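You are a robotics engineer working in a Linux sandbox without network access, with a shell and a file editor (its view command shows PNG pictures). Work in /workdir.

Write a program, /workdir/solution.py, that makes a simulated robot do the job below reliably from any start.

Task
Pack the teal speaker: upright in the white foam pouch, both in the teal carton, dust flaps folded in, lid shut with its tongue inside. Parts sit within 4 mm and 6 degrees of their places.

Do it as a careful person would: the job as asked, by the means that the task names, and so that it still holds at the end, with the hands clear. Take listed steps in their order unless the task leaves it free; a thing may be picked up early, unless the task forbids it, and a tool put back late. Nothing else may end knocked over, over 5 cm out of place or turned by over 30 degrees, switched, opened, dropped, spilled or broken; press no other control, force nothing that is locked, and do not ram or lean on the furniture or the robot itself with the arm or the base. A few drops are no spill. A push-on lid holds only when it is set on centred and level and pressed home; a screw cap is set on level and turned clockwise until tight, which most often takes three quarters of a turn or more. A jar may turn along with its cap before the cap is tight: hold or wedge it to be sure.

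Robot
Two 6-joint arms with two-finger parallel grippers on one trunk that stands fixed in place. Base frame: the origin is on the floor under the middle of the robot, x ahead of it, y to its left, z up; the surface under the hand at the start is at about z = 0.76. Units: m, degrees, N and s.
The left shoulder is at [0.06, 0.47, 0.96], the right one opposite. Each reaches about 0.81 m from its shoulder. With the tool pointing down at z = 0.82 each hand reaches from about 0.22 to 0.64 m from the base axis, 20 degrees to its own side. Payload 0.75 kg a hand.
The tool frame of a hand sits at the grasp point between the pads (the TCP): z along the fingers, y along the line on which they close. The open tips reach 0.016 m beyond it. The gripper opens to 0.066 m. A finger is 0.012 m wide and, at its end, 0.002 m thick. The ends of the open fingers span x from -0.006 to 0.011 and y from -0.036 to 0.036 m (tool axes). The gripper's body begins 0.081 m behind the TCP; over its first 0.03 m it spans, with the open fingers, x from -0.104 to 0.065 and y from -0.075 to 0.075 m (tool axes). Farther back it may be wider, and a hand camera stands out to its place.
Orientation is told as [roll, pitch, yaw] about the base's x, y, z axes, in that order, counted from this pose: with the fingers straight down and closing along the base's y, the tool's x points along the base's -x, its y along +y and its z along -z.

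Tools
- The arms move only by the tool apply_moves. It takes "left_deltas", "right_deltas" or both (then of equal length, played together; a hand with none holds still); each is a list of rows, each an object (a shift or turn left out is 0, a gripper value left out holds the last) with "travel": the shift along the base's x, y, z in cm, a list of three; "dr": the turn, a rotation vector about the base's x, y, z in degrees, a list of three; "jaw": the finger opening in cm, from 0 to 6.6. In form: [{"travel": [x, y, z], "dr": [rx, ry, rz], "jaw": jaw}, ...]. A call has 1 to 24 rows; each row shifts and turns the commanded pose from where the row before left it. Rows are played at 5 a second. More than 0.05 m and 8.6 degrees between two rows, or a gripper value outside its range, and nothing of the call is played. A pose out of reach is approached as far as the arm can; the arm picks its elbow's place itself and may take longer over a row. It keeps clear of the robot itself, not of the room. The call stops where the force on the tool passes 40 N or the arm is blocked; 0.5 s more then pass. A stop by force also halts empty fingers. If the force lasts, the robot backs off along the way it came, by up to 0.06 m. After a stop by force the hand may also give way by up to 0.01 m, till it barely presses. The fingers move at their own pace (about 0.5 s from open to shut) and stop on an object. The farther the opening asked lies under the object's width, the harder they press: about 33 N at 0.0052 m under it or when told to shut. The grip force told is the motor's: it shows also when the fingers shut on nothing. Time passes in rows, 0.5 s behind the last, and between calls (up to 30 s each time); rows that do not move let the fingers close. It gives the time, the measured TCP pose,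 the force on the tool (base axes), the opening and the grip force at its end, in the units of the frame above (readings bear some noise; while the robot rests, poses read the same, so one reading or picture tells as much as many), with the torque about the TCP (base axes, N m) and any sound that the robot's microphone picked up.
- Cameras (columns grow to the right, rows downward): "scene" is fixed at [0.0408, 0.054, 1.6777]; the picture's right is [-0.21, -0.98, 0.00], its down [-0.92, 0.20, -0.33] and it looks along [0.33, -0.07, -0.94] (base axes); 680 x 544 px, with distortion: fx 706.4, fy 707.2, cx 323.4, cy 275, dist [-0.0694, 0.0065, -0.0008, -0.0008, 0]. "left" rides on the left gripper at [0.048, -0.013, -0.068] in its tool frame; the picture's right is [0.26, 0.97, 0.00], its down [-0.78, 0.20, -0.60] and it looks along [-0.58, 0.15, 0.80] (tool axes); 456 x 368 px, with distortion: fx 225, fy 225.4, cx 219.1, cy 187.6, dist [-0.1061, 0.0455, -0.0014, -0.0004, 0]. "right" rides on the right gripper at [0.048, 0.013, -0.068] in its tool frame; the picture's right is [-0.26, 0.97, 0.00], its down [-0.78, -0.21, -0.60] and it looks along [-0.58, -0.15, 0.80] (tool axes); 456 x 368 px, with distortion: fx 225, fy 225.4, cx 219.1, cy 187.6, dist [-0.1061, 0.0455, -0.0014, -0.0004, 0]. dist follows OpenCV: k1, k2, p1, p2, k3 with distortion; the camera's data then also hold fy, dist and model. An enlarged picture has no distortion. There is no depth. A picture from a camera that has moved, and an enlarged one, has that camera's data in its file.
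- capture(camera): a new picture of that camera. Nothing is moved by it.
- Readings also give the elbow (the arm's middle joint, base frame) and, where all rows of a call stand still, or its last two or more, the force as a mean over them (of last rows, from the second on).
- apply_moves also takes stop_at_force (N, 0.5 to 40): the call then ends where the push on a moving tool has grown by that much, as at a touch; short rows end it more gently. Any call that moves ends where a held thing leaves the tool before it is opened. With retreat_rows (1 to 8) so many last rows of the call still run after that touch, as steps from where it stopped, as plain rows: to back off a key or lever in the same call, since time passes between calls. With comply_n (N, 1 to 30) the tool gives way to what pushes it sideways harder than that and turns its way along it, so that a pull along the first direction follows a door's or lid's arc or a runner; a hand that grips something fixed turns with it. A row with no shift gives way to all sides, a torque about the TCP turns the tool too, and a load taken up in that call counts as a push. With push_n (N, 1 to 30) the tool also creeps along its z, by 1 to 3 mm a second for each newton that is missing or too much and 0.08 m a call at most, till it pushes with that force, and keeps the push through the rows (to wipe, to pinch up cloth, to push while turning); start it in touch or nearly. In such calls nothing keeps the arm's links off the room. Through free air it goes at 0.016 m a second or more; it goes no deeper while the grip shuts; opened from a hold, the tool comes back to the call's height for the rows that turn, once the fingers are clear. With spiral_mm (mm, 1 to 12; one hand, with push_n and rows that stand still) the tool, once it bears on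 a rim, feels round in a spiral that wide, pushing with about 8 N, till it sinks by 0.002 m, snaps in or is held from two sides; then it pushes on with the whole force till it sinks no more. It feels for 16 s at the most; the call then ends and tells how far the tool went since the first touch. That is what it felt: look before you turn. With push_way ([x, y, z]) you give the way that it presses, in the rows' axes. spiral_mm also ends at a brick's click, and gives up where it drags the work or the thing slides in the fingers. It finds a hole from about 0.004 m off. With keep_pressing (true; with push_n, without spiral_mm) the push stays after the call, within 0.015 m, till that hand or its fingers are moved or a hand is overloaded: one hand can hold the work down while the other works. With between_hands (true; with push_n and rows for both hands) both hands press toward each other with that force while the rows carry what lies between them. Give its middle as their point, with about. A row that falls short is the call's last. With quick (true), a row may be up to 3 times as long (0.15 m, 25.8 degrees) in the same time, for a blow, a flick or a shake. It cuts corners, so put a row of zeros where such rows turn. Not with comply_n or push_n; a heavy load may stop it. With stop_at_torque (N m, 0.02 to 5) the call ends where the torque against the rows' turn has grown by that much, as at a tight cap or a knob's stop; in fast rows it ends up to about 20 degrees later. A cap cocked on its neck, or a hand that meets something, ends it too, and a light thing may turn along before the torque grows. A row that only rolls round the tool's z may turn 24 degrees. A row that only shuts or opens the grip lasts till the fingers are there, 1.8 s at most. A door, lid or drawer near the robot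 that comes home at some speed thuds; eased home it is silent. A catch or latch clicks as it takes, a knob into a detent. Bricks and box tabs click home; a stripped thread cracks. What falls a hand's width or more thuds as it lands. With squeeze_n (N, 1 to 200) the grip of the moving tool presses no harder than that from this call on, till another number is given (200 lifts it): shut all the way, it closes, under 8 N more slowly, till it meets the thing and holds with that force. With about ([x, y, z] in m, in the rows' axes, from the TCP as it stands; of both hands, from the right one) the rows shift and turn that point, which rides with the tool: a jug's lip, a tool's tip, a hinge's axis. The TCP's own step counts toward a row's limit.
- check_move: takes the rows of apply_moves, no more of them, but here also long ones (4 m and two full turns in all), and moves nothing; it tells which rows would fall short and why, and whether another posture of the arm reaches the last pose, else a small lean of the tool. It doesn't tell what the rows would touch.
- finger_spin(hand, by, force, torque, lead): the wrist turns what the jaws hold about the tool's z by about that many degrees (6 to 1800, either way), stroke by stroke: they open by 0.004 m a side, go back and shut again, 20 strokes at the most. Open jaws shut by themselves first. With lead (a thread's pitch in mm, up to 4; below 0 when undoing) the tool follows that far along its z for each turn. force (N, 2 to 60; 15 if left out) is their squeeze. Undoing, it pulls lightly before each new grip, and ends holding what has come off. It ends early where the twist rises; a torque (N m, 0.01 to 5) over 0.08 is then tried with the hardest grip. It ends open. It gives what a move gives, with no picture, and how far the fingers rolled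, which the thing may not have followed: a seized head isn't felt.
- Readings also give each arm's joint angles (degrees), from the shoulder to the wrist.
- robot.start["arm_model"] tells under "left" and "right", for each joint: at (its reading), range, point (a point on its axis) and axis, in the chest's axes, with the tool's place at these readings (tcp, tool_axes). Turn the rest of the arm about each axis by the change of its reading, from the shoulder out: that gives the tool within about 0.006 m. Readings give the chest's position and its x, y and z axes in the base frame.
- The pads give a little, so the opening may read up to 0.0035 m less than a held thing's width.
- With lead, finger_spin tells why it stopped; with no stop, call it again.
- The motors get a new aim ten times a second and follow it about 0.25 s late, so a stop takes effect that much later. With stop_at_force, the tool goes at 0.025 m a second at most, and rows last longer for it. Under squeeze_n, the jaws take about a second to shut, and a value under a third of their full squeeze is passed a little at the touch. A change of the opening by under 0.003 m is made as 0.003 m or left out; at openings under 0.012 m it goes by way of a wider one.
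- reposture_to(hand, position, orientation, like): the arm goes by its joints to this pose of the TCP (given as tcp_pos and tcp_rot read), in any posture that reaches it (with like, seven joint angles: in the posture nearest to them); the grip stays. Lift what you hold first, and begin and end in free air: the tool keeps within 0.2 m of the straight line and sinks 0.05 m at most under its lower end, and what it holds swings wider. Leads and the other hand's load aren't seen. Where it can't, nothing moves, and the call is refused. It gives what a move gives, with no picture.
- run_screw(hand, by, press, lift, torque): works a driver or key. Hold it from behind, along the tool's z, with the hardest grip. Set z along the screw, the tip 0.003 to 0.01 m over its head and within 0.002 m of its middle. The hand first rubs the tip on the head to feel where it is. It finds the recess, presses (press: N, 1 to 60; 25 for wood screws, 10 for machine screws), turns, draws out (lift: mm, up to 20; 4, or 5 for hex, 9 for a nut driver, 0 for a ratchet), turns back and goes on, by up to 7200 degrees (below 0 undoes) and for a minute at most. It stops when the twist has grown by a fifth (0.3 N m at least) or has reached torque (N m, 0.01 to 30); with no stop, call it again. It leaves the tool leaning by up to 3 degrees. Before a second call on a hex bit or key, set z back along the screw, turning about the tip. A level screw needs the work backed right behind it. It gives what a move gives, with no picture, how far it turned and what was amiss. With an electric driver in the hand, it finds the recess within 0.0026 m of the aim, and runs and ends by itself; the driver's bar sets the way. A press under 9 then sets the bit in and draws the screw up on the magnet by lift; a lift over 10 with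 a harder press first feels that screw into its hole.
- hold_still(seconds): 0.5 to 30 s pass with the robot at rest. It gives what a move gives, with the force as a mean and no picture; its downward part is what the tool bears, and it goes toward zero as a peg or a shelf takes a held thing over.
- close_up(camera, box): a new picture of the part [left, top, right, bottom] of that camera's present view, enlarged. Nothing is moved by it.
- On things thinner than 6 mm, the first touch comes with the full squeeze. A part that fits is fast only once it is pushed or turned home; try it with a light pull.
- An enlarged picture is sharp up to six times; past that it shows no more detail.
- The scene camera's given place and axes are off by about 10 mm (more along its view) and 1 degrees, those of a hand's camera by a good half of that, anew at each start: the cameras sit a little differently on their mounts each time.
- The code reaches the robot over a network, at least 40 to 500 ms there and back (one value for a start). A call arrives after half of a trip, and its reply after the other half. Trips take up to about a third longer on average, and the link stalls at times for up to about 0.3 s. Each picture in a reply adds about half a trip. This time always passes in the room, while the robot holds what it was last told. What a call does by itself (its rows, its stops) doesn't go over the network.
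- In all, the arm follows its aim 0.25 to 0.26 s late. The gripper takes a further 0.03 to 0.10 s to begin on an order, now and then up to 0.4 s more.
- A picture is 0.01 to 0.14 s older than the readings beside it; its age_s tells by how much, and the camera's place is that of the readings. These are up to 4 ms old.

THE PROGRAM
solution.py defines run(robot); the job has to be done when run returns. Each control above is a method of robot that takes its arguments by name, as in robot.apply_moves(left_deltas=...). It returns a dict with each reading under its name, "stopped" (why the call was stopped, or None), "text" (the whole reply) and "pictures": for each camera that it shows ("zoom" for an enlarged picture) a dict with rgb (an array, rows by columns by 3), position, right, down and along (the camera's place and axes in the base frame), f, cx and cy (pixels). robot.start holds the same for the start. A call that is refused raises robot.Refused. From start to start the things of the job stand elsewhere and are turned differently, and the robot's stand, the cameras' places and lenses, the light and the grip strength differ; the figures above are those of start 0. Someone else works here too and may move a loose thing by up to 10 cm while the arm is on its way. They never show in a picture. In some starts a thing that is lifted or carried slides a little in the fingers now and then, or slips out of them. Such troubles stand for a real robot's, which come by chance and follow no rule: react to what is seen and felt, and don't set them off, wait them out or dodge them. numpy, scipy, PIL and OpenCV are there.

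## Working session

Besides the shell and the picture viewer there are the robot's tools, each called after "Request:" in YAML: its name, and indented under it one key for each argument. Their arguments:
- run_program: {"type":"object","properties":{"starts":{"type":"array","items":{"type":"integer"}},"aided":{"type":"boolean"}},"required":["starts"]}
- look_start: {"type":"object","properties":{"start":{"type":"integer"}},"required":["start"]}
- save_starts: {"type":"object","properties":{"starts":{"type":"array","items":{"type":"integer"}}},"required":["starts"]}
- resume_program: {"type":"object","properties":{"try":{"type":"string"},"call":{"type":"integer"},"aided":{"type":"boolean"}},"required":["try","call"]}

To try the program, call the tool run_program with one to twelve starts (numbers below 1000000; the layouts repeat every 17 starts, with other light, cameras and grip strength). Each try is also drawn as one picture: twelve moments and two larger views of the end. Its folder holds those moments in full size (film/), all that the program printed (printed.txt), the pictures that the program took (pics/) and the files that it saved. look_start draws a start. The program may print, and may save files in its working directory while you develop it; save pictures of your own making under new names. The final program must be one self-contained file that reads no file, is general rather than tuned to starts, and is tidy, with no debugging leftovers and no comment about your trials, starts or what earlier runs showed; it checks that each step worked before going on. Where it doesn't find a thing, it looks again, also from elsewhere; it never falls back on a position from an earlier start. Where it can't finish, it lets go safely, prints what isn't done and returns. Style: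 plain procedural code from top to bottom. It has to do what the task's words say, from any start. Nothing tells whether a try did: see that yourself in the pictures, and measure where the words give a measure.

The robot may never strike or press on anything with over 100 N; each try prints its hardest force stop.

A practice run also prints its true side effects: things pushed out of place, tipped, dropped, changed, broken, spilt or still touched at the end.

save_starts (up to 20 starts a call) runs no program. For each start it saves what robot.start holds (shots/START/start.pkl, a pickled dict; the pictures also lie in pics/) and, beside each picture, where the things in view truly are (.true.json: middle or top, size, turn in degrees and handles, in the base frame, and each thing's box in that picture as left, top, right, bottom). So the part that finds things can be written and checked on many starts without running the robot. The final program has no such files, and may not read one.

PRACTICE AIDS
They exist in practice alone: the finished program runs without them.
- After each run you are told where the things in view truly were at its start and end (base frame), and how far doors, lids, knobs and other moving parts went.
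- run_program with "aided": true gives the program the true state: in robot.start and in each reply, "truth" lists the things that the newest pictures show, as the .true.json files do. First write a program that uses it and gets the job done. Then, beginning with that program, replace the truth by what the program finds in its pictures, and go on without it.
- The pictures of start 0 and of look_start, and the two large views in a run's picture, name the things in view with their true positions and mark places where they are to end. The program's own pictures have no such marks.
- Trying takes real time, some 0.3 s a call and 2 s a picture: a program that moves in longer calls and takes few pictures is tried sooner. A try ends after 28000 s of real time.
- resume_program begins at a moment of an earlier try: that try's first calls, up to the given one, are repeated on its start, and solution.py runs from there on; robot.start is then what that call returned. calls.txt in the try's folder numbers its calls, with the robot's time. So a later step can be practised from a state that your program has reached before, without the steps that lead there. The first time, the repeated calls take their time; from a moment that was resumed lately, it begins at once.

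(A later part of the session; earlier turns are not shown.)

Request:
run_program:
  starts: [1001,62,63,64,65,66,67,68,69,70,71,72]
  aided: true

```text
start 1001: the program ran to its end; ended at 454 s after 189 calls; force stops 0; side effects: none; picture: runs/063_start1001/film.png
truly, at the start (base frame, m): teal carton middle [0.471, 0.104, 0.819], turned -85.0 degrees; white foam pouch middle [0.407, -0.079, 0.805], turned 153.0 degrees; teal speaker middle [0.516, -0.052, 0.808], turned 100.0 degrees; tongue of the teal carton middle [0.392, 0.098, 0.926], turned to 100.0 degrees (shut 90.0, open 0.0); teal carton lid middle [0.412, 0.1, 0.899], turned to 140.1 degrees (shut 0.0, open 90.0); right teal dust flap middle [0.464, 0.171, 0.889], turned to 132.0 degrees (shut 0.0, open 90.0); left teal dust flap middle [0.475, 0.037, 0.889], turned to 132.0 degrees (shut 0.0, open 90.0); volume knob middle [0.604, 0.083, 0.85], turned to 60.0 degrees (shut 0.0, open 120.0); power key middle [0.607, 0.056, 0.846], slid to -0.0 (shut 0.0, open 0.002); left dust flap middle [0.673, 0.156, 0.894], turned to 90.0 degrees (shut 0.0, open 90.0); right dust flap middle [0.671, 0.268, 0.894], turned to 90.0 degrees (shut 0.0, open 90.0); portable speaker middle [0.605, 0.059, 0.802], turned -86.0 degrees; tuck flap middle [0.703, 0.213, 0.952], turned to 12.0 degrees (shut 90.0, open 0.0); carton lid middle [0.705, 0.213, 0.911], turned to 90.0 degrees (shut 0.0, open 90.0); carrying strap middle [0.608, 0.014, 0.809], turned to -0.0 degrees (shut 0.0, open 180.0); speaker carton middle [0.671, 0.212, 0.819], turned 91.0 degrees
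truly, at the end (base frame, m): teal carton middle [0.348, 0.134, 0.819], turned 6.0 degrees; white foam pouch middle [0.347, 0.135, 0.809], turned 6.0 degrees; teal speaker middle [0.346, 0.136, 0.816], turned -174.0 degrees; check scale tare button middle [0.324, -0.435, 0.779], slid to -0.0 (shut 0.0, open 0.002); check scale middle [0.41, -0.38, 0.769], turned -90.0 degrees; tongue of the teal carton middle [0.344, 0.167, 0.87], turned to 87.8 degrees (shut 90.0, open 0.0); teal carton lid middle [0.348, 0.133, 0.878], turned to 0.0 degrees (shut 0.0, open 90.0); right teal dust flap middle [0.309, 0.129, 0.877], turned to 0.6 degrees (shut 0.0, open 90.0); left teal dust flap middle [0.386, 0.136, 0.877], turned to 0.6 degrees (shut 0.0, open 90.0)
truly, parts that move: tongue of the teal carton turns from 90 (shut) to 0 (open) degrees: 100 at the start, 16.1 to 105.5 on the way, 87.8 at the end; teal carton lid turns from 0 (shut) to 90 (open) degrees: 140.1 at the start, -0 to 144.7 on the way, 0 at the end; right teal dust flap turns from 0 (shut) to 90 (open) degrees: 132 at the start, -0 to 132 on the way, 0.6 at the end; left teal dust flap turns from 0 (shut) to 90 (open) degrees: 132 at the start, -0 to 132.3 on the way, 0.6 at the end; volume knob turns from 0 (shut) to 120 (open) degrees: 60 at the start, 60 to 60 on the way, 60 at the end; power key slides from 0 (shut) to 2 (open) mm: -0 at the start, -0 to -0 on the way, -0 at the end; left dust flap turns from 0 (shut) to 90 (open) degrees: 90 at the start, 90 to 90 on the way, 90 at the end; right dust flap turns from 0 (shut) to 90 (open) degrees: 90 at the start, 90 to 90 on the way, 90 at the end
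The pouch was last seen 0.8 mm from its place.
The speaker was last seen 0.7 mm from its place.
The speaker is packed and the carton is shut.

start 62: the program ran to its end; ended at 416 s after 217 calls; force stops 0; side effects: none; picture: runs/063_start62/film.png
truly, at the start (base frame, m): teal carton middle [0.426, 0.09, 0.819], turned -166.0 degrees; white foam pouch middle [0.447, -0.029, 0.805], turned 14.0 degrees; teal speaker middle [0.293, -0.138, 0.808], turned 122.0 degrees; tongue of the teal carton middle [0.408, 0.167, 0.926], turned to 100.0 degrees (shut 90.0, open 0.0); teal carton lid middle [0.413, 0.148, 0.899], turned to 140.1 degrees (shut 0.0, open 90.0); left teal dust flap middle [0.361, 0.076, 0.889], turned to 132.0 degrees (shut 0.0, open 90.0); right teal dust flap middle [0.491, 0.108, 0.889], turned to 132.0 degrees (shut 0.0, open 90.0); volume knob middle [0.565, -0.207, 0.85], turned to 60.0 degrees (shut 0.0, open 120.0); power key middle [0.567, -0.234, 0.846], slid to -0.0 (shut 0.0, open 0.002); power key middle [0.562, -0.114, 0.846], slid to -0.0 (shut 0.0, open 0.002); volume knob middle [0.563, -0.087, 0.85], turned to 60.0 degrees (shut 0.0, open 120.0); carrying strap middle [0.555, -0.156, 0.809], turned to -0.0 degrees (shut 0.0, open 180.0); portable speaker middle [0.565, -0.232, 0.802], turned -87.0 degrees; portable speaker middle [0.56, -0.112, 0.802], turned -96.0 degrees; carrying strap middle [0.558, -0.036, 0.809], turned to -0.0 degrees (shut 0.0, open 180.0); power key middle [0.557, 0.006, 0.846], slid to -0.0 (shut 0.0, open 0.002)
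truly, at the end (base frame, m): teal carton middle [0.348, 0.137, 0.819], turned 6.0 degrees; white foam pouch middle [0.349, 0.137, 0.809], turned -175.0 degrees; teal speaker middle [0.349, 0.137, 0.816], turned -175.0 degrees; check scale tare button middle [0.274, -0.485, 0.779], slid to -0.0 (shut 0.0, open 0.002); check scale middle [0.36, -0.43, 0.769], turned -90.0 degrees; tongue of the teal carton middle [0.345, 0.169, 0.87], turned to 87.8 degrees (shut 90.0, open 0.0); teal carton lid middle [0.348, 0.135, 0.878], turned to 0.0 degrees (shut 0.0, open 90.0); right teal dust flap middle [0.31, 0.131, 0.877], turned to 0.6 degrees (shut 0.0, open 90.0); left teal dust flap middle [0.387, 0.139, 0.877], turned to 0.6 degrees (shut 0.0, open 90.0); scrap of tape middle [0.583, 0.423, 0.76], turned -48.0 degrees; power key middle [0.567, -0.234, 0.846], slid to -0.0 (shut 0.0, open 0.002); volume knob middle [0.565, -0.207, 0.85], turned to 60.0 degrees (shut 0.0, open 120.0)
truly, parts that move: tongue of the teal carton turns from 90 (shut) to 0 (open) degrees: 100 at the start, 17.5 to 106.7 on the way, 87.8 at the end; teal carton lid turns from 0 (shut) to 90 (open) degrees: 140.1 at the start, -0 to 143.6 on the way, 0 at the end; left teal dust flap turns from 0 (shut) to 90 (open) degrees: 132 at the start, -0 to 132.1 on the way, 0.6 at the end; right teal dust flap turns from 0 (shut) to 90 (open) degrees: 132 at the start, -0 to 132.1 on the way, 0.6 at the end; volume knob turns from 0 (shut) to 120 (open) degrees: 60 at the start, 60 to 60 on the way, 60 at the end; power key slides from 0 (shut) to 2 (open) mm: -0 at the start, -0 to -0 on the way, -0 at the end; volume knob turns from 0 (shut) to 120 (open) degrees: 60 at the start, 60 to 60 on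 the way, 60 at the end; carrying strap turns from 0 (shut) to 180 (open) degrees: -0 at the start, -0 to -0 on the way, -0 at the end
The pouch was last seen 0.7 mm from its place.
The speaker was last seen 0.2 mm from its place.
The speaker is packed and the carton is shut.

start 63: the program ran to its end; ended at 374 s after 186 calls; force stops 0; side effects: none; picture: runs/063_start63/film.png
truly, at the start (base frame, m): teal carton middle [0.428, 0.175, 0.819], turned 22.0 degrees; white foam pouch middle [0.323, 0.024, 0.805], turned -114.0 degrees; teal speaker middle [0.308, -0.187, 0.808], turned 155.0 degrees; right teal dust flap middle [0.366, 0.149, 0.889], turned to 132.0 degrees (shut 0.0, open 90.0); tongue of the teal carton middle [0.457, 0.101, 0.926], turned to 100.0 degrees (shut 90.0, open 0.0); teal carton lid middle [0.45, 0.12, 0.899], turned to 140.1 degrees (shut 0.0, open 90.0); left teal dust flap middle [0.491, 0.198, 0.889], turned to 132.0 degrees (shut 0.0, open 90.0); volume knob middle [0.563, -0.087, 0.85], turned to 60.0 degrees (shut 0.0, open 120.0); power key middle [0.562, -0.114, 0.846], slid to -0.0 (shut 0.0, open 0.002); power key middle [0.557, 0.006, 0.846], slid to -0.0 (shut 0.0, open 0.002); volume knob middle [0.554, 0.033, 0.85], turned to 60.0 degrees (shut 0.0, open 120.0); volume knob middle [0.565, -0.207, 0.85], turned to 60.0 degrees (shut 0.0, open 120.0); carrying strap middle [0.555, -0.156, 0.809], turned to -0.0 degrees (shut 0.0, open 180.0); carrying strap middle [0.558, -0.036, 0.809], turned to -0.0 degrees (shut 0.0, open 180.0); portable speaker middle [0.56, -0.111, 0.802], turned -96.0 degrees; right dust flap middle [0.621, 0.218, 0.894], turned to 90.0 degrees (shut 0.0, open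 90.0)
truly, at the end (base frame, m): teal carton middle [0.357, 0.142, 0.819], turned 6.0 degrees; white foam pouch middle [0.357, 0.143, 0.809], turned 6.0 degrees; check scale tare button middle [0.274, -0.485, 0.779], slid to -0.0 (shut 0.0, open 0.002); check scale middle [0.36, -0.43, 0.769], turned -90.0 degrees; tongue of the teal carton middle [0.354, 0.174, 0.87], turned to 87.8 degrees (shut 90.0, open 0.0); teal carton lid middle [0.357, 0.141, 0.878], turned to 0.0 degrees (shut 0.0, open 90.0); right teal dust flap middle [0.319, 0.136, 0.877], turned to 0.6 degrees (shut 0.0, open 90.0); left teal dust flap middle [0.396, 0.144, 0.877], turned to 0.6 degrees (shut 0.0, open 90.0); scrap of tape middle [0.583, 0.423, 0.76], turned -48.0 degrees; power key middle [0.567, -0.234, 0.846], slid to -0.0 (shut 0.0, open 0.002); volume knob middle [0.565, -0.207, 0.85], turned to 60.0 degrees (shut 0.0, open 120.0)
truly, parts that move: right teal dust flap turns from 0 (shut) to 90 (open) degrees: 132 at the start, -0 to 132.1 on the way, 0.6 at the end; tongue of the teal carton turns from 90 (shut) to 0 (open) degrees: 100 at the start, 16.4 to 108.8 on the way, 87.8 at the end; teal carton lid turns from 0 (shut) to 90 (open) degrees: 140.1 at the start, -0 to 143.4 on the way, 0 at the end; left teal dust flap turns from 0 (shut) to 90 (open) degrees: 132 at the start, -0 to 132 on the way, 0.6 at the end; volume knob turns from 0 (shut) to 120 (open) degrees: 60 at the start, 60 to 60 on the way, 60 at the end; power key slides from 0 (shut) to 2 (open) mm: -0 at the start, -0 to -0 on the way, -0 at the end; volume knob turns from 0 (shut) to 120 (open) degrees: 60 at the start, 60 to 60 on the way, 60 at the end; volume knob turns from 0 (shut) to 120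 (open) degrees: 60 at the start, 60 to 60 on the way, 60 at the end
The pouch was last seen 0.4 mm from its place.
The speaker was last seen 1.7 mm from its place.
The speaker is packed and the carton is shut.

start 64: the program ran to its end; ended at 410 s after 213 calls; force stops 0; side effects: none; picture: runs/063_start64/film.png
truly, at the start (base frame, m): teal carton middle [0.477, 0.134, 0.819], turned 161.0 degrees; white foam pouch middle [0.449, -0.034, 0.805], turned 101.0 degrees; teal speaker middle [0.426, -0.157, 0.808], turned -71.0 degrees; left teal dust flap middle [0.414, 0.158, 0.889], turned to 132.0 degrees (shut 0.0, open 90.0); right teal dust flap middle [0.541, 0.114, 0.889], turned to 132.0 degrees (shut 0.0, open 90.0); teal carton lid middle [0.497, 0.191, 0.899], turned to 140.1 degrees (shut 0.0, open 90.0); tongue of the teal carton middle [0.503, 0.209, 0.926], turned to 100.0 degrees (shut 90.0, open 0.0)
truly, at the end (base frame, m): teal carton middle [0.389, 0.141, 0.819], turned 6.0 degrees; check scale tare button middle [0.374, -0.485, 0.779], slid to -0.0 (shut 0.0, open 0.002); check scale middle [0.46, -0.43, 0.769], turned -90.0 degrees; tongue of the teal carton middle [0.385, 0.173, 0.871], turned to 87.9 degrees (shut 90.0, open 0.0); teal carton lid middle [0.389, 0.139, 0.878], turned to 0.1 degrees (shut 0.0, open 90.0)
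truly, parts that move: left teal dust flap turns from 0 (shut) to 90 (open) degrees: 132 at the start, -0 to 132.1 on the way, 0.6 at the end; right teal dust flap turns from 0 (shut) to 90 (open) degrees: 132 at the start, -0 to 132.1 on the way, 0.6 at the end; teal carton lid turns from 0 (shut) to 90 (open) degrees: 140.1 at the start, -0 to 143.7 on the way, 0.1 at the end; tongue of the teal carton turns from 90 (shut) to 0 (open) degrees: 100 at the start, 15.7 to 110 on the way, 87.9 at the end; check scale tare button slides from 0 (shut) to 2 (open) mm: -0 at the start, -0 to -0 on the way, -0 at the end; volume knob turns from 0 (shut) to 120 (open) degrees: 60 at the start, 60 to 60 on the way, 60 at the end; power key slides from 0 (shut) to 2 (open) mm: -0 at the start, -0 to -0 on the way, -0 at the end; volume knob turns from 0 (shut) to 120 (open) degrees: 60 at the start, 60 to 60 on the way, 60 at the end
The pouch was last seen 0.7 mm from its place.
The speaker was last seen 0.5 mm from its place.
The speaker is packed and the carton is shut.

start 65: the program ran to its end; ended at 396 s after 185 calls; force stops 0; side effects: none; picture: runs/063_start65/film.png
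truly, at the start (base frame, m): teal carton middle [0.411, 0.157, 0.819], turned 137.0 degrees; white foam pouch middle [0.357, -0.178, 0.805], turned -40.0 degrees; teal speaker middle [0.408, 0.031, 0.808], turned -144.0 degrees; left teal dust flap middle [0.363, 0.204, 0.889], turned to 132.0 degrees (shut 0.0, open 90.0); tongue of the teal carton middle [0.465, 0.215, 0.926], turned to 100.0 degrees (shut 90.0, open 0.0); teal carton lid middle [0.452, 0.201, 0.899], turned to 140.1 degrees (shut 0.0, open 90.0); right teal dust flap middle [0.461, 0.113, 0.889], turned to 132.0 degrees (shut 0.0, open 90.0); power key middle [0.612, -0.064, 0.846], slid to -0.0 (shut 0.0, open 0.002); volume knob middle [0.613, -0.037, 0.85], turned to 60.0 degrees (shut 0.0, open 120.0); volume knob middle [0.615, -0.157, 0.85], turned to 60.0 degrees (shut 0.0, open 120.0); carrying strap middle [0.605, -0.106, 0.809], turned to -0.0 degrees (shut 0.0, open 180.0); power key middle [0.617, -0.184, 0.846], slid to -0.0 (shut 0.0, open 0.002); portable speaker middle [0.61, -0.061, 0.802], turned -96.0 degrees; power key middle [0.607, 0.056, 0.846], slid to -0.0 (shut 0.0, open 0.002); carrying strap middle [0.608, 0.014, 0.809], turned to -0.0 degrees (shut 0.0, open 180.0); portable speaker middle [0.615, -0.181, 0.802], turned -87.0 degrees
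truly, at the end (base frame, m): teal carton middle [0.355, 0.131, 0.819], turned 4.0 degrees; white foam pouch middle [0.355, 0.129, 0.809], turned -176.0 degrees; teal speaker middle [0.355, 0.128, 0.816], turned 5.0 degrees; check scale tare button middle [0.324, -0.435, 0.779], slid to -0.0 (shut 0.0, open 0.002); check scale middle [0.41, -0.38, 0.769], turned -90.0 degrees; tongue of the teal carton middle [0.353, 0.163, 0.87], turned to 87.8 degrees (shut 90.0, open 0.0); teal carton lid middle [0.355, 0.129, 0.878], turned to 0.0 degrees (shut 0.0, open 90.0); right teal dust flap middle [0.317, 0.126, 0.877], turned to 0.6 degrees (shut 0.0, open 90.0); left teal dust flap middle [0.394, 0.132, 0.877], turned to 0.6 degrees (shut 0.0, open 90.0); scrap of tape middle [0.633, 0.473, 0.76], turned -48.0 degrees
truly, parts that move: left teal dust flap turns from 0 (shut) to 90 (open) degrees: 132 at the start, -0 to 132 on the way, 0.6 at the end; tongue of the teal carton turns from 90 (shut) to 0 (open) degrees: 100 at the start, 15.5 to 100.4 on the way, 87.8 at the end; teal carton lid turns from 0 (shut) to 90 (open) degrees: 140.1 at the start, -0 to 143 on the way, 0 at the end; right teal dust flap turns from 0 (shut) to 90 (open) degrees: 132 at the start, -0 to 132.1 on the way, 0.6 at the end; power key slides from 0 (shut) to 2 (open) mm: -0 at the start, -0 to -0 on the way, -0 at the end; volume knob turns from 0 (shut) to 120 (open) degrees: 60 at the start, 60 to 60 on the way, 60 at the end; volume knob turns from 0 (shut) to 120 (open) degrees: 60 at the start, 60 to 60 on the way, 60 at the end; carrying strap turns from 0 (shut) to 180 (open) degrees: -0 at the start, -0 to -0 on the way, -0 at the end
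The pouch was last seen 2.1 mm from its place.
The speaker was last seen 0.8 mm from its place.
The speaker is packed and the carton is shut.

start 66: the program ran to its end; ended at 386 s after 189 calls; force stops 0; side effects: none; picture: runs/063_start66/film.png
truly, at the start (base frame, m): teal carton middle [0.471, 0.104, 0.819], turned -85.0 degrees; white foam pouch middle [0.407, -0.079, 0.805], turned 153.0 degrees; teal speaker middle [0.516, -0.052, 0.808], turned 100.0 degrees; tongue of the teal carton middle [0.392, 0.098, 0.926], turned to 100.0 degrees (shut 90.0, open 0.0); teal carton lid middle [0.412, 0.1, 0.899], turned to 140.1 degrees (shut 0.0, open 90.0); right teal dust flap middle [0.464, 0.171, 0.889], turned to 132.0 degrees (shut 0.0, open 90.0); left teal dust flap middle [0.475, 0.037, 0.889], turned to 132.0 degrees (shut 0.0, open 90.0); power key middle [0.612, -0.064, 0.846], slid to -0.0 (shut 0.0, open 0.002); volume knob middle [0.615, -0.157, 0.85], turned to 60.0 degrees (shut 0.0, open 120.0); volume knob middle [0.613, -0.037, 0.85], turned to 60.0 degrees (shut 0.0, open 120.0); power key middle [0.617, -0.184, 0.846], slid to -0.0 (shut 0.0, open 0.002); carrying strap middle [0.605, -0.106, 0.809], turned to -0.0 degrees (shut 0.0, open 180.0); volume knob middle [0.604, 0.083, 0.85], turned to 60.0 degrees (shut 0.0, open 120.0); portable speaker middle [0.61, -0.062, 0.802], turned -96.0 degrees; power key middle [0.607, 0.056, 0.846], slid to -0.0 (shut 0.0, open 0.002); portable speaker middle [0.615, -0.182, 0.802], turned -87.0 degrees
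truly, at the end (base frame, m): teal carton middle [0.348, 0.134, 0.819], turned 5.0 degrees; white foam pouch middle [0.347, 0.135, 0.809], turned -175.0 degrees; teal speaker middle [0.346, 0.135, 0.816], turned 5.0 degrees; check scale tare button middle [0.324, -0.435, 0.779], slid to -0.0 (shut 0.0, open 0.002); check scale middle [0.41, -0.38, 0.769], turned -90.0 degrees; tongue of the teal carton middle [0.345, 0.166, 0.87], turned to 87.8 degrees (shut 90.0, open 0.0); teal carton lid middle [0.348, 0.132, 0.878], turned to 0.0 degrees (shut 0.0, open 90.0); right teal dust flap middle [0.309, 0.129, 0.877], turned to 0.6 degrees (shut 0.0, open 90.0); left teal dust flap middle [0.386, 0.135, 0.877], turned to 0.6 degrees (shut 0.0, open 90.0)
truly, parts that move: tongue of the teal carton turns from 90 (shut) to 0 (open) degrees: 100 at the start, 16.8 to 100 on the way, 87.8 at the end; teal carton lid turns from 0 (shut) to 90 (open) degrees: 140.1 at the start, -0 to 145 on the way, 0 at the end; right teal dust flap turns from 0 (shut) to 90 (open) degrees: 132 at the start, -0 to 132.1 on the way, 0.6 at the end; left teal dust flap turns from 0 (shut) to 90 (open) degrees: 132 at the start, -0 to 132.1 on the way, 0.6 at the end; power key slides from 0 (shut) to 2 (open) mm: -0 at the start, -0 to -0 on the way, -0 at the end; volume knob turns from 0 (shut) to 120 (open) degrees: 60 at the start, 60 to 60 on the way, 60 at the end; volume knob turns from 0 (shut) to 120 (open) degrees: 60 at the start, 60 to 60 on the way, 60 at the end; carrying strap turns from 0 (shut) to 180 (open) degrees: -0 at the start, -0 to -0 on the way, -0 at the end
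The pouch was last seen 1.0 mm from its place.
The speaker was last seen 0.5 mm from its place.
The speaker is packed and the carton is shut.

start 67: the program ran to its end; ended at 756 s after 315 calls; force stops 0; side effects: none; picture: runs/063_start67/film.png
truly, at the start (base frame, m): teal carton middle [0.432, 0.155, 0.819], turned 1.0 degrees; white foam pouch middle [0.397, 0.02, 0.805], turned -67.0 degrees; teal speaker middle [0.314, -0.168, 0.808], turned -16.0 degrees; right teal dust flap middle [0.364, 0.152, 0.889], turned to 132.0 degrees (shut 0.0, open 90.0); tongue of the teal carton middle [0.433, 0.076, 0.926], turned to 100.0 degrees (shut 90.0, open 0.0); teal carton lid middle [0.433, 0.096, 0.899], turned to 140.1 degrees (shut 0.0, open 90.0); left teal dust flap middle [0.499, 0.155, 0.889], turned to 132.0 degrees (shut 0.0, open 90.0); power key middle [0.562, -0.114, 0.846], slid to -0.0 (shut 0.0, open 0.002); volume knob middle [0.563, -0.087, 0.85], turned to 60.0 degrees (shut 0.0, open 120.0); volume knob middle [0.565, -0.207, 0.85], turned to 60.0 degrees (shut 0.0, open 120.0); carrying strap middle [0.555, -0.156, 0.809], turned to -0.0 degrees (shut 0.0, open 180.0); power key middle [0.567, -0.234, 0.846], slid to -0.0 (shut 0.0, open 0.002); volume knob middle [0.554, 0.033, 0.85], turned to 60.0 degrees (shut 0.0, open 120.0); portable speaker middle [0.56, -0.111, 0.802], turned -96.0 degrees; power key middle [0.557, 0.006, 0.846], slid to -0.0 (shut 0.0, open 0.002); carrying strap middle [0.558, -0.036, 0.809], turned to -0.0 degrees (shut 0.0, open 180.0)
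truly, at the end (base frame, m): teal carton middle [0.364, 0.145, 0.819], turned 4.0 degrees; white foam pouch middle [0.363, 0.147, 0.809], turned 3.0 degrees; check scale tare button middle [0.274, -0.485, 0.779], slid to -0.0 (shut 0.0, open 0.002); check scale middle [0.36, -0.43, 0.769], turned -90.0 degrees; tongue of the teal carton middle [0.362, 0.178, 0.876], turned to 91.8 degrees (shut 90.0, open 0.0); teal carton lid middle [0.364, 0.144, 0.881], turned to 4.8 degrees (shut 0.0, open 90.0); right teal dust flap middle [0.325, 0.141, 0.877], turned to 1.3 degrees (shut 0.0, open 90.0); scrap of tape middle [0.583, 0.423, 0.76], turned -48.0 degrees; left teal dust flap middle [0.402, 0.146, 0.877], turned to 1.3 degrees (shut 0.0, open 90.0); carrying strap middle [0.567, -0.276, 0.809], turned to -0.0 degrees (shut 0.0, open 180.0); power key middle [0.567, -0.234, 0.846], slid to -0.0 (shut 0.0, open 0.002); volume knob middle [0.565, -0.207, 0.85], turned to 60.0 degrees (shut 0.0, open 120.0)
truly, parts that move: right teal dust flap turns from 0 (shut) to 90 (open) degrees: 132 at the start, -0 to 132.7 on the way, 1.3 at the end; tongue of the teal carton turns from 90 (shut) to 0 (open) degrees: 100 at the start, -0 to 110 on the way, 91.8 at the end; teal carton lid turns from 0 (shut) to 90 (open) degrees: 140.1 at the start, -0 to 147.1 on the way, 4.8 at the end; left teal dust flap turns from 0 (shut) to 90 (open) degrees: 132 at the start, -0 to 132.1 on the way, 1.3 at the end; power key slides from 0 (shut) to 2 (open) mm: -0 at the start, -0 to -0 on the way, -0 at the end; volume knob turns from 0 (shut) to 120 (open) degrees: 60 at the start, 60 to 60 on the way, 60 at the end; volume knob turns from 0 (shut) to 120 (open) degrees: 60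 at the start, 60 to 60 on the way, 60 at the end; carrying strap turns from 0 (shut) to 180 (open) degrees: -0 at the start, -0 to -0 on the way, -0 at the end
The pouch was last seen 1.0 mm from its place.
The speaker was last seen 1.7 mm from its place.
The speaker is packed and the carton is shut.

start 68: the program ran to its end; ended at 458 s after 191 calls; force stops 0; side effects: none; picture: runs/063_start68/film.png
truly, at the start (base frame, m): teal carton middle [0.386, 0.155, 0.819], turned -56.0 degrees; white foam pouch middle [0.435, -0.034, 0.805], turned 177.0 degrees; teal speaker middle [0.297, -0.122, 0.808], turned 43.0 degrees; tongue of the teal carton middle [0.32, 0.111, 0.926], turned to 100.0 degrees (shut 90.0, open 0.0); teal carton lid middle [0.337, 0.122, 0.899], turned to 140.1 degrees (shut 0.0, open 90.0); right teal dust flap middle [0.347, 0.21, 0.889], turned to 132.0 degrees (shut 0.0, open 90.0); left teal dust flap middle [0.422, 0.098, 0.889], turned to 132.0 degrees (shut 0.0, open 90.0); volume knob middle [0.565, -0.157, 0.85], turned to 60.0 degrees (shut 0.0, open 120.0); power key middle [0.562, -0.064, 0.846], slid to -0.0 (shut 0.0, open 0.002); power key middle [0.567, -0.184, 0.846], slid to -0.0 (shut 0.0, open 0.002); volume knob middle [0.563, -0.037, 0.85], turned to 60.0 degrees (shut 0.0, open 120.0); carrying strap middle [0.555, -0.106, 0.809], turned to -0.0 degrees (shut 0.0, open 180.0); portable speaker middle [0.565, -0.182, 0.802], turned -87.0 degrees; portable speaker middle [0.56, -0.062, 0.802], turned -96.0 degrees; carrying strap middle [0.567, -0.226, 0.809], turned to -0.0 degrees (shut 0.0, open 180.0); volume knob middle [0.554, 0.083, 0.85], turned to 60.0 degrees (shut 0.0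, open 120.0)
truly, at the end (base frame, m): teal carton middle [0.343, 0.138, 0.819], turned 5.0 degrees; white foam pouch middle [0.343, 0.139, 0.809], turned 5.0 degrees; teal speaker middle [0.342, 0.14, 0.816], turned -175.0 degrees; check scale tare button middle [0.274, -0.435, 0.779], slid to -0.0 (shut 0.0, open 0.002); check scale middle [0.36, -0.38, 0.769], turned -90.0 degrees; tongue of the teal carton middle [0.34, 0.17, 0.872], turned to 89.5 degrees (shut 90.0, open 0.0); teal carton lid middle [0.343, 0.137, 0.879], turned to 1.7 degrees (shut 0.0, open 90.0); right teal dust flap middle [0.305, 0.133, 0.877], turned to 0.9 degrees (shut 0.0, open 90.0); left teal dust flap middle [0.382, 0.14, 0.877], turned to 0.9 degrees (shut 0.0, open 90.0); scrap of tape middle [0.583, 0.473, 0.76], turned -48.0 degrees; right dust flap middle [0.621, 0.268, 0.894], turned to 90.0 degrees (shut 0.0, open 90.0)
truly, parts that move: tongue of the teal carton turns from 90 (shut) to 0 (open) degrees: 100 at the start, 16.5 to 110 on the way, 89.5 at the end; teal carton lid turns from 0 (shut) to 90 (open) degrees: 140.1 at the start, -0 to 142.9 on the way, 1.7 at the end; right teal dust flap turns from 0 (shut) to 90 (open) degrees: 132 at the start, -0 to 132 on the way, 0.9 at the end; left teal dust flap turns from 0 (shut) to 90 (open) degrees: 132 at the start, -0 to 132.2 on the way, 0.9 at the end; volume knob turns from 0 (shut) to 120 (open) degrees: 60 at the start, 60 to 60 on the way, 60 at the end; power key slides from 0 (shut) to 2 (open) mm: -0 at the start, -0 to -0 on the way, -0 at the end; volume knob turns from 0 (shut) to 120 (open) degrees: 60 at the start, 60 to 60 on the way, 60 at the end; carrying strap turns from 0 (shut) to 180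 (open) degrees: -0 at the start, -0 to -0 on the way, -0 at the end
The pouch was last seen 1.1 mm from its place.
The speaker was last seen 1.2 mm from its place.
The speaker is packed and the carton is shut.

start 69: the program ran to its end; ended at 411 s after 214 calls; force stops 0; side effects: none; picture: runs/063_start69/film.png
truly, at the start (base frame, m): teal carton middle [0.46, 0.149, 0.819], turned -169.0 degrees; white foam pouch middle [0.416, -0.03, 0.805], turned 156.0 degrees; teal speaker middle [0.42, -0.175, 0.808], turned -88.0 degrees; tongue of the teal carton middle [0.444, 0.227, 0.926], turned to 100.0 degrees (shut 90.0, open 0.0); left teal dust flap middle [0.394, 0.138, 0.889], turned to 132.0 degrees (shut 0.0, open 90.0); teal carton lid middle [0.448, 0.208, 0.899], turned to 140.1 degrees (shut 0.0, open 90.0); right teal dust flap middle [0.525, 0.165, 0.889], turned to 132.0 degrees (shut 0.0, open 90.0); power key middle [0.662, -0.114, 0.846], slid to -0.0 (shut 0.0, open 0.002); volume knob middle [0.663, -0.087, 0.85], turned to 60.0 degrees (shut 0.0, open 120.0); volume knob middle [0.665, -0.207, 0.85], turned to 60.0 degrees (shut 0.0, open 120.0); carrying strap middle [0.655, -0.156, 0.809], turned to -0.0 degrees (shut 0.0, open 180.0); power key middle [0.667, -0.234, 0.846], slid to -0.0 (shut 0.0, open 0.002); check scale middle [0.46, -0.43, 0.769], turned -90.0 degrees; portable speaker middle [0.66, -0.112, 0.802], turned -96.0 degrees; power key middle [0.657, 0.006, 0.846], slid to -0.0 (shut 0.0, open 0.002); carrying strap middle [0.658, -0.036, 0.809], turned to -0.0 degrees (shut 0.0, open 180.0)
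truly, at the end (base frame, m): teal carton middle [0.414, 0.134, 0.819], turned 4.0 degrees; white foam pouch middle [0.416, 0.133, 0.809], turned -175.0 degrees; teal speaker middle [0.414, 0.133, 0.816], turned -176.0 degrees; check scale tare button middle [0.374, -0.485, 0.779], slid to -0.0 (shut 0.0, open 0.002); check scale middle [0.46, -0.43, 0.769], turned -90.0 degrees; tongue of the teal carton middle [0.412, 0.167, 0.871], turned to 88.1 degrees (shut 90.0, open 0.0); right teal dust flap middle [0.376, 0.13, 0.877], turned to 0.7 degrees (shut 0.0, open 90.0); teal carton lid middle [0.414, 0.133, 0.878], turned to 0.3 degrees (shut 0.0, open 90.0); left teal dust flap middle [0.453, 0.135, 0.877], turned to 0.7 degrees (shut 0.0, open 90.0)
truly, parts that move: tongue of the teal carton turns from 90 (shut) to 0 (open) degrees: 100 at the start, 16.1 to 110 on the way, 88.1 at the end; left teal dust flap turns from 0 (shut) to 90 (open) degrees: 132 at the start, -0 to 132.2 on the way, 0.7 at the end; teal carton lid turns from 0 (shut) to 90 (open) degrees: 140.1 at the start, -0 to 143.8 on the way, 0.3 at the end; right teal dust flap turns from 0 (shut) to 90 (open) degrees: 132 at the start, -0 to 132.1 on the way, 0.7 at the end; power key slides from 0 (shut) to 2 (open) mm: -0 at the start, -0 to -0 on the way, -0 at the end; volume knob turns from 0 (shut) to 120 (open) degrees: 60 at the start, 60 to 60 on the way, 60 at the end; volume knob turns from 0 (shut) to 120 (open) degrees: 60 at the start, 60 to 60 on the way, 60 at the end; carrying strap turns from 0 (shut) to 180 (open) degrees: -0 at the start, -0 to -0 on the way, -0 at the end
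The pouch was last seen 2.4 mm from its place.
The speaker was last seen 2.4 mm from its place.
The speaker is packed and the carton is shut.

start 70: the program ran to its end; ended at 560 s after 266 calls; force stops 0; side effects: none; picture: runs/063_start70/film.png
truly, at the start (base frame, m): teal carton middle [0.35, -0.005, 0.819], turned 48.0 degrees; white foam pouch middle [0.447, -0.164, 0.805], turned 30.0 degrees; teal speaker middle [0.473, 0.044, 0.808], turned -103.0 degrees; tongue of the teal carton middle [0.409, -0.058, 0.926], turned to 100.0 degrees (shut 90.0, open 0.0); right teal dust flap middle [0.306, -0.056, 0.889], turned to 132.0 degrees (shut 0.0, open 90.0); teal carton lid middle [0.394, -0.044, 0.899], turned to 140.1 degrees (shut 0.0, open 90.0); left teal dust flap middle [0.396, 0.044, 0.889], turned to 132.0 degrees (shut 0.0, open 90.0); volume knob middle [0.563, -0.187, 0.85], turned to 60.0 degrees (shut 0.0, open 120.0); power key middle [0.562, -0.214, 0.846], slid to -0.0 (shut 0.0, open 0.002); power key middle [0.557, -0.094, 0.846], slid to -0.0 (shut 0.0, open 0.002); volume knob middle [0.565, -0.307, 0.85], turned to 60.0 degrees (shut 0.0, open 120.0); volume knob middle [0.554, -0.067, 0.85], turned to 60.0 degrees (shut 0.0, open 120.0); carrying strap middle [0.555, -0.256, 0.809], turned to -0.0 degrees (shut 0.0, open 180.0); power key middle [0.567, -0.334, 0.846], slid to -0.0 (shut 0.0, open 0.002); carrying strap middle [0.558, -0.136, 0.809], turned to -0.0 degrees (shut 0.0, open 180.0); portable speaker middle [0.56, -0.211, 0.802], turned -96.0 degrees
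truly, at the end (base frame, m): teal carton middle [0.347, 0.127, 0.819], turned 3.0 degrees; check scale tare button middle [0.274, -0.585, 0.779], slid to -0.0 (shut 0.0, open 0.002); check scale middle [0.36, -0.53, 0.769], turned -90.0 degrees; power key middle [0.567, -0.334, 0.846], slid to -0.0 (shut 0.0, open 0.002); tongue of the teal carton middle [0.345, 0.16, 0.871], turned to 88.3 degrees (shut 90.0, open 0.0); volume knob middle [0.565, -0.307, 0.85], turned to 60.0 degrees (shut 0.0, open 120.0); portable speaker middle [0.565, -0.331, 0.802], turned -87.0 degrees; teal carton lid middle [0.347, 0.126, 0.879], turned to 0.4 degrees (shut 0.0, open 90.0); right teal dust flap middle [0.308, 0.124, 0.877], turned to 0.7 degrees (shut 0.0, open 90.0); scrap of tape middle [0.583, 0.323, 0.76], turned -48.0 degrees; power key middle [0.562, -0.214, 0.846], slid to -0.0 (shut 0.0, open 0.002)
truly, parts that move: tongue of the teal carton turns from 90 (shut) to 0 (open) degrees: 100 at the start, 13.8 to 110 on the way, 88.3 at the end; right teal dust flap turns from 0 (shut) to 90 (open) degrees: 132 at the start, -0 to 132.2 on the way, 0.7 at the end; teal carton lid turns from 0 (shut) to 90 (open) degrees: 140.1 at the start, -0 to 142.9 on the way, 0.4 at the end; left teal dust flap turns from 0 (shut) to 90 (open) degrees: 132 at the start, -0 to 132.1 on the way, 0.7 at the end; volume knob turns from 0 (shut) to 120 (open) degrees: 60 at the start, 60 to 60 on the way, 60 at the end; power key slides from 0 (shut) to 2 (open) mm: -0 at the start, -0 to -0 on the way, -0 at the end; volume knob turns from 0 (shut) to 120 (open) degrees: 60 at the start, 60 to 60 on the way, 60 at the end; volume knob turns from 0 (shut) to 120 (open) degrees: 60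 at the start, 60 to 60 on the way, 60 at the end
Going on from a new look: the right arm was stopped: stopped in row 12 (right hand): the held thing left the tool; the commanded pose is now the measured one
The pouch was last seen 0.4 mm from its place.
The speaker was last seen 1.6 mm from its place.
The speaker is packed and the carton is shut.

start 71: the program ran to its end; ended at 405 s after 197 calls; force stops 0; side effects: none; picture: runs/063_start71/film.png
truly, at the start (base frame, m): teal carton middle [0.371, 0.135, 0.819], turned 3.0 degrees; white foam pouch middle [0.44, -0.2, 0.805], turned 123.0 degrees; teal speaker middle [0.32, -0.077, 0.808], turned 30.0 degrees; tongue of the teal carton middle [0.375, 0.056, 0.926], turned to 100.0 degrees (shut 90.0, open 0.0); right teal dust flap middle [0.304, 0.13, 0.889], turned to 132.0 degrees (shut 0.0, open 90.0); teal carton lid middle [0.374, 0.076, 0.899], turned to 140.1 degrees (shut 0.0, open 90.0); left teal dust flap middle [0.438, 0.137, 0.889], turned to 132.0 degrees (shut 0.0, open 90.0); volume knob middle [0.554, 0.033, 0.85], turned to 60.0 degrees (shut 0.0, open 120.0); volume knob middle [0.565, -0.207, 0.85], turned to 60.0 degrees (shut 0.0, open 120.0); power key middle [0.562, -0.114, 0.846], slid to -0.0 (shut 0.0, open 0.002); power key middle [0.557, 0.006, 0.846], slid to -0.0 (shut 0.0, open 0.002); volume knob middle [0.563, -0.087, 0.85], turned to 60.0 degrees (shut 0.0, open 120.0); left dust flap middle [0.623, 0.106, 0.894], turned to 90.0 degrees (shut 0.0, open 90.0); power key middle [0.567, -0.234, 0.846], slid to -0.0 (shut 0.0, open 0.002); tuck flap middle [0.653, 0.163, 0.952], turned to 12.0 degrees (shut 90.0, open 0.0); right dust flap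 middle [0.621, 0.218, 0.894], turned to 90.0 degrees (shut 0.0, open 90.0)
truly, at the end (base frame, m): teal carton middle [0.372, 0.136, 0.819], turned 2.0 degrees; white foam pouch middle [0.373, 0.139, 0.809], turned -178.0 degrees; teal speaker middle [0.372, 0.139, 0.816], turned -178.0 degrees; check scale tare button middle [0.274, -0.485, 0.779], slid to -0.0 (shut 0.0, open 0.002); check scale middle [0.36, -0.43, 0.769], turned -90.0 degrees; tongue of the teal carton middle [0.371, 0.169, 0.87], turned to 87.9 degrees (shut 90.0, open 0.0); right teal dust flap middle [0.333, 0.133, 0.877], turned to 0.6 degrees (shut 0.0, open 90.0); teal carton lid middle [0.372, 0.135, 0.878], turned to 0.0 degrees (shut 0.0, open 90.0); scrap of tape middle [0.583, 0.423, 0.76], turned -48.0 degrees; left teal dust flap middle [0.41, 0.135, 0.877], turned to 0.6 degrees (shut 0.0, open 90.0); power key middle [0.567, -0.234, 0.846], slid to -0.0 (shut 0.0, open 0.002); volume knob middle [0.565, -0.207, 0.85], turned to 60.0 degrees (shut 0.0, open 120.0)
truly, parts that move: tongue of the teal carton turns from 90 (shut) to 0 (open) degrees: 100 at the start, 16 to 110 on the way, 87.9 at the end; right teal dust flap turns from 0 (shut) to 90 (open) degrees: 132 at the start, -0 to 132 on the way, 0.6 at the end; teal carton lid turns from 0 (shut) to 90 (open) degrees: 140.1 at the start, -0 to 143.3 on the way, 0 at the end; left teal dust flap turns from 0 (shut) to 90 (open) degrees: 132 at the start, -0 to 132 on the way, 0.6 at the end; volume knob turns from 0 (shut) to 120 (open) degrees: 60 at the start, 60 to 60 on the way, 60 at the end; volume knob turns from 0 (shut) to 120 (open) degrees: 60 at the start, 60 to 60 on the way, 60 at the end; power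 key slides from 0 (shut) to 2 (open) mm: -0 at the start, -0 to -0 on the way, -0 at the end; volume knob turns from 0 (shut) to 120 (open) degrees: 60 at the start, 60 to 60 on the way, 60 at the end
Going on from a new look: the right arm was stopped: stopped in row 5 (right hand): the held thing left the tool; the commanded pose is now the measured one
The pouch was last seen 1.3 mm from its place.
The speaker was last seen 0.6 mm from its place.
The speaker is packed and the carton is shut.

start 72: the program ran to its end; ended at 575 s after 249 calls; force stops 0; side effects: none; picture: runs/063_start72/film.png
truly, at the start (base frame, m): teal carton middle [0.448, 0.146, 0.819], turned 41.0 degrees; white foam pouch middle [0.443, -0.04, 0.805], turned 119.0 degrees; teal speaker middle [0.398, -0.178, 0.808], turned 163.0 degrees; right teal dust flap middle [0.398, 0.1, 0.889], turned to 132.0 degrees (shut 0.0, open 90.0); left teal dust flap middle [0.499, 0.189, 0.889], turned to 132.0 degrees (shut 0.0, open 90.0); tongue of the teal carton middle [0.5, 0.087, 0.926], turned to 100.0 degrees (shut 90.0, open 0.0); teal carton lid middle [0.487, 0.102, 0.899], turned to 140.1 degrees (shut 0.0, open 90.0); right dust flap middle [0.721, 0.218, 0.894], turned to 90.0 degrees (shut 0.0, open 90.0); volume knob middle [0.654, 0.033, 0.85], turned to 60.0 degrees (shut 0.0, open 120.0); power key middle [0.662, -0.114, 0.846], slid to -0.0 (shut 0.0, open 0.002); volume knob middle [0.663, -0.087, 0.85], turned to 60.0 degrees (shut 0.0, open 120.0); volume knob middle [0.665, -0.207, 0.85], turned to 60.0 degrees (shut 0.0, open 120.0); tuck flap middle [0.753, 0.163, 0.952], turned to 12.0 degrees (shut 90.0, open 0.0); left dust flap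 middle [0.723, 0.106, 0.894], turned to 90.0 degrees (shut 0.0, open 90.0); carrying strap middle [0.655, -0.156, 0.809], turned to -0.0 degrees (shut 0.0, open 180.0); power key middle [0.657, 0.006, 0.846], slid to -0.0 (shut 0.0, open 0.002)
truly, at the end (base frame, m): teal carton middle [0.412, 0.147, 0.819], turned 6.0 degrees; white foam pouch middle [0.412, 0.147, 0.809], turned 6.0 degrees; check scale tare button middle [0.374, -0.485, 0.779], slid to -0.0 (shut 0.0, open 0.002); check scale middle [0.46, -0.43, 0.769], turned -90.0 degrees; tongue of the teal carton middle [0.408, 0.179, 0.873], turned to 89.9 degrees (shut 90.0, open 0.0); right teal dust flap middle [0.374, 0.141, 0.877], turned to 1.0 degrees (shut 0.0, open 90.0); teal carton lid middle [0.412, 0.145, 0.88], turned to 2.3 degrees (shut 0.0, open 90.0); left teal dust flap middle [0.45, 0.149, 0.877], turned to 1.0 degrees (shut 0.0, open 90.0)
truly, parts that move: right teal dust flap turns from 0 (shut) to 90 (open) degrees: 132 at the start, -0 to 132.1 on the way, 1 at the end; left teal dust flap turns from 0 (shut) to 90 (open) degrees: 132 at the start, -0 to 132.2 on the way, 1 at the end; tongue of the teal carton turns from 90 (shut) to 0 (open) degrees: 100 at the start, 16 to 110 on the way, 89.9 at the end; teal carton lid turns from 0 (shut) to 90 (open) degrees: 140.1 at the start, -0 to 144.2 on the way, 2.3 at the end; right dust flap turns from 0 (shut) to 90 (open) degrees: 90 at the start, 90 to 90 on the way, 90 at the end; volume knob turns from 0 (shut) to 120 (open) degrees: 60 at the start, 60 to 60 on the way, 60 at the end; power key slides from 0 (shut) to 2 (open) mm: -0 at the start, -0 to -0 on the way, -0 at the end; volume knob turns from 0 (shut)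 to 120 (open) degrees: 60 at the start, 60 to 60 on the way, 60 at the end
Going on from a new look: the right arm was stopped: stopped in row 10 (right hand): the held thing left the tool; the commanded pose is now the measured one
Going on from a new look: the right arm was stopped: stopped in row 12 (right hand): the held thing left the tool; the commanded pose is now the measured one
The pouch was last seen 0.3 mm from its place.
The speaker was last seen 0.4 mm from its place.
The speaker is packed and the carton is shut.
```

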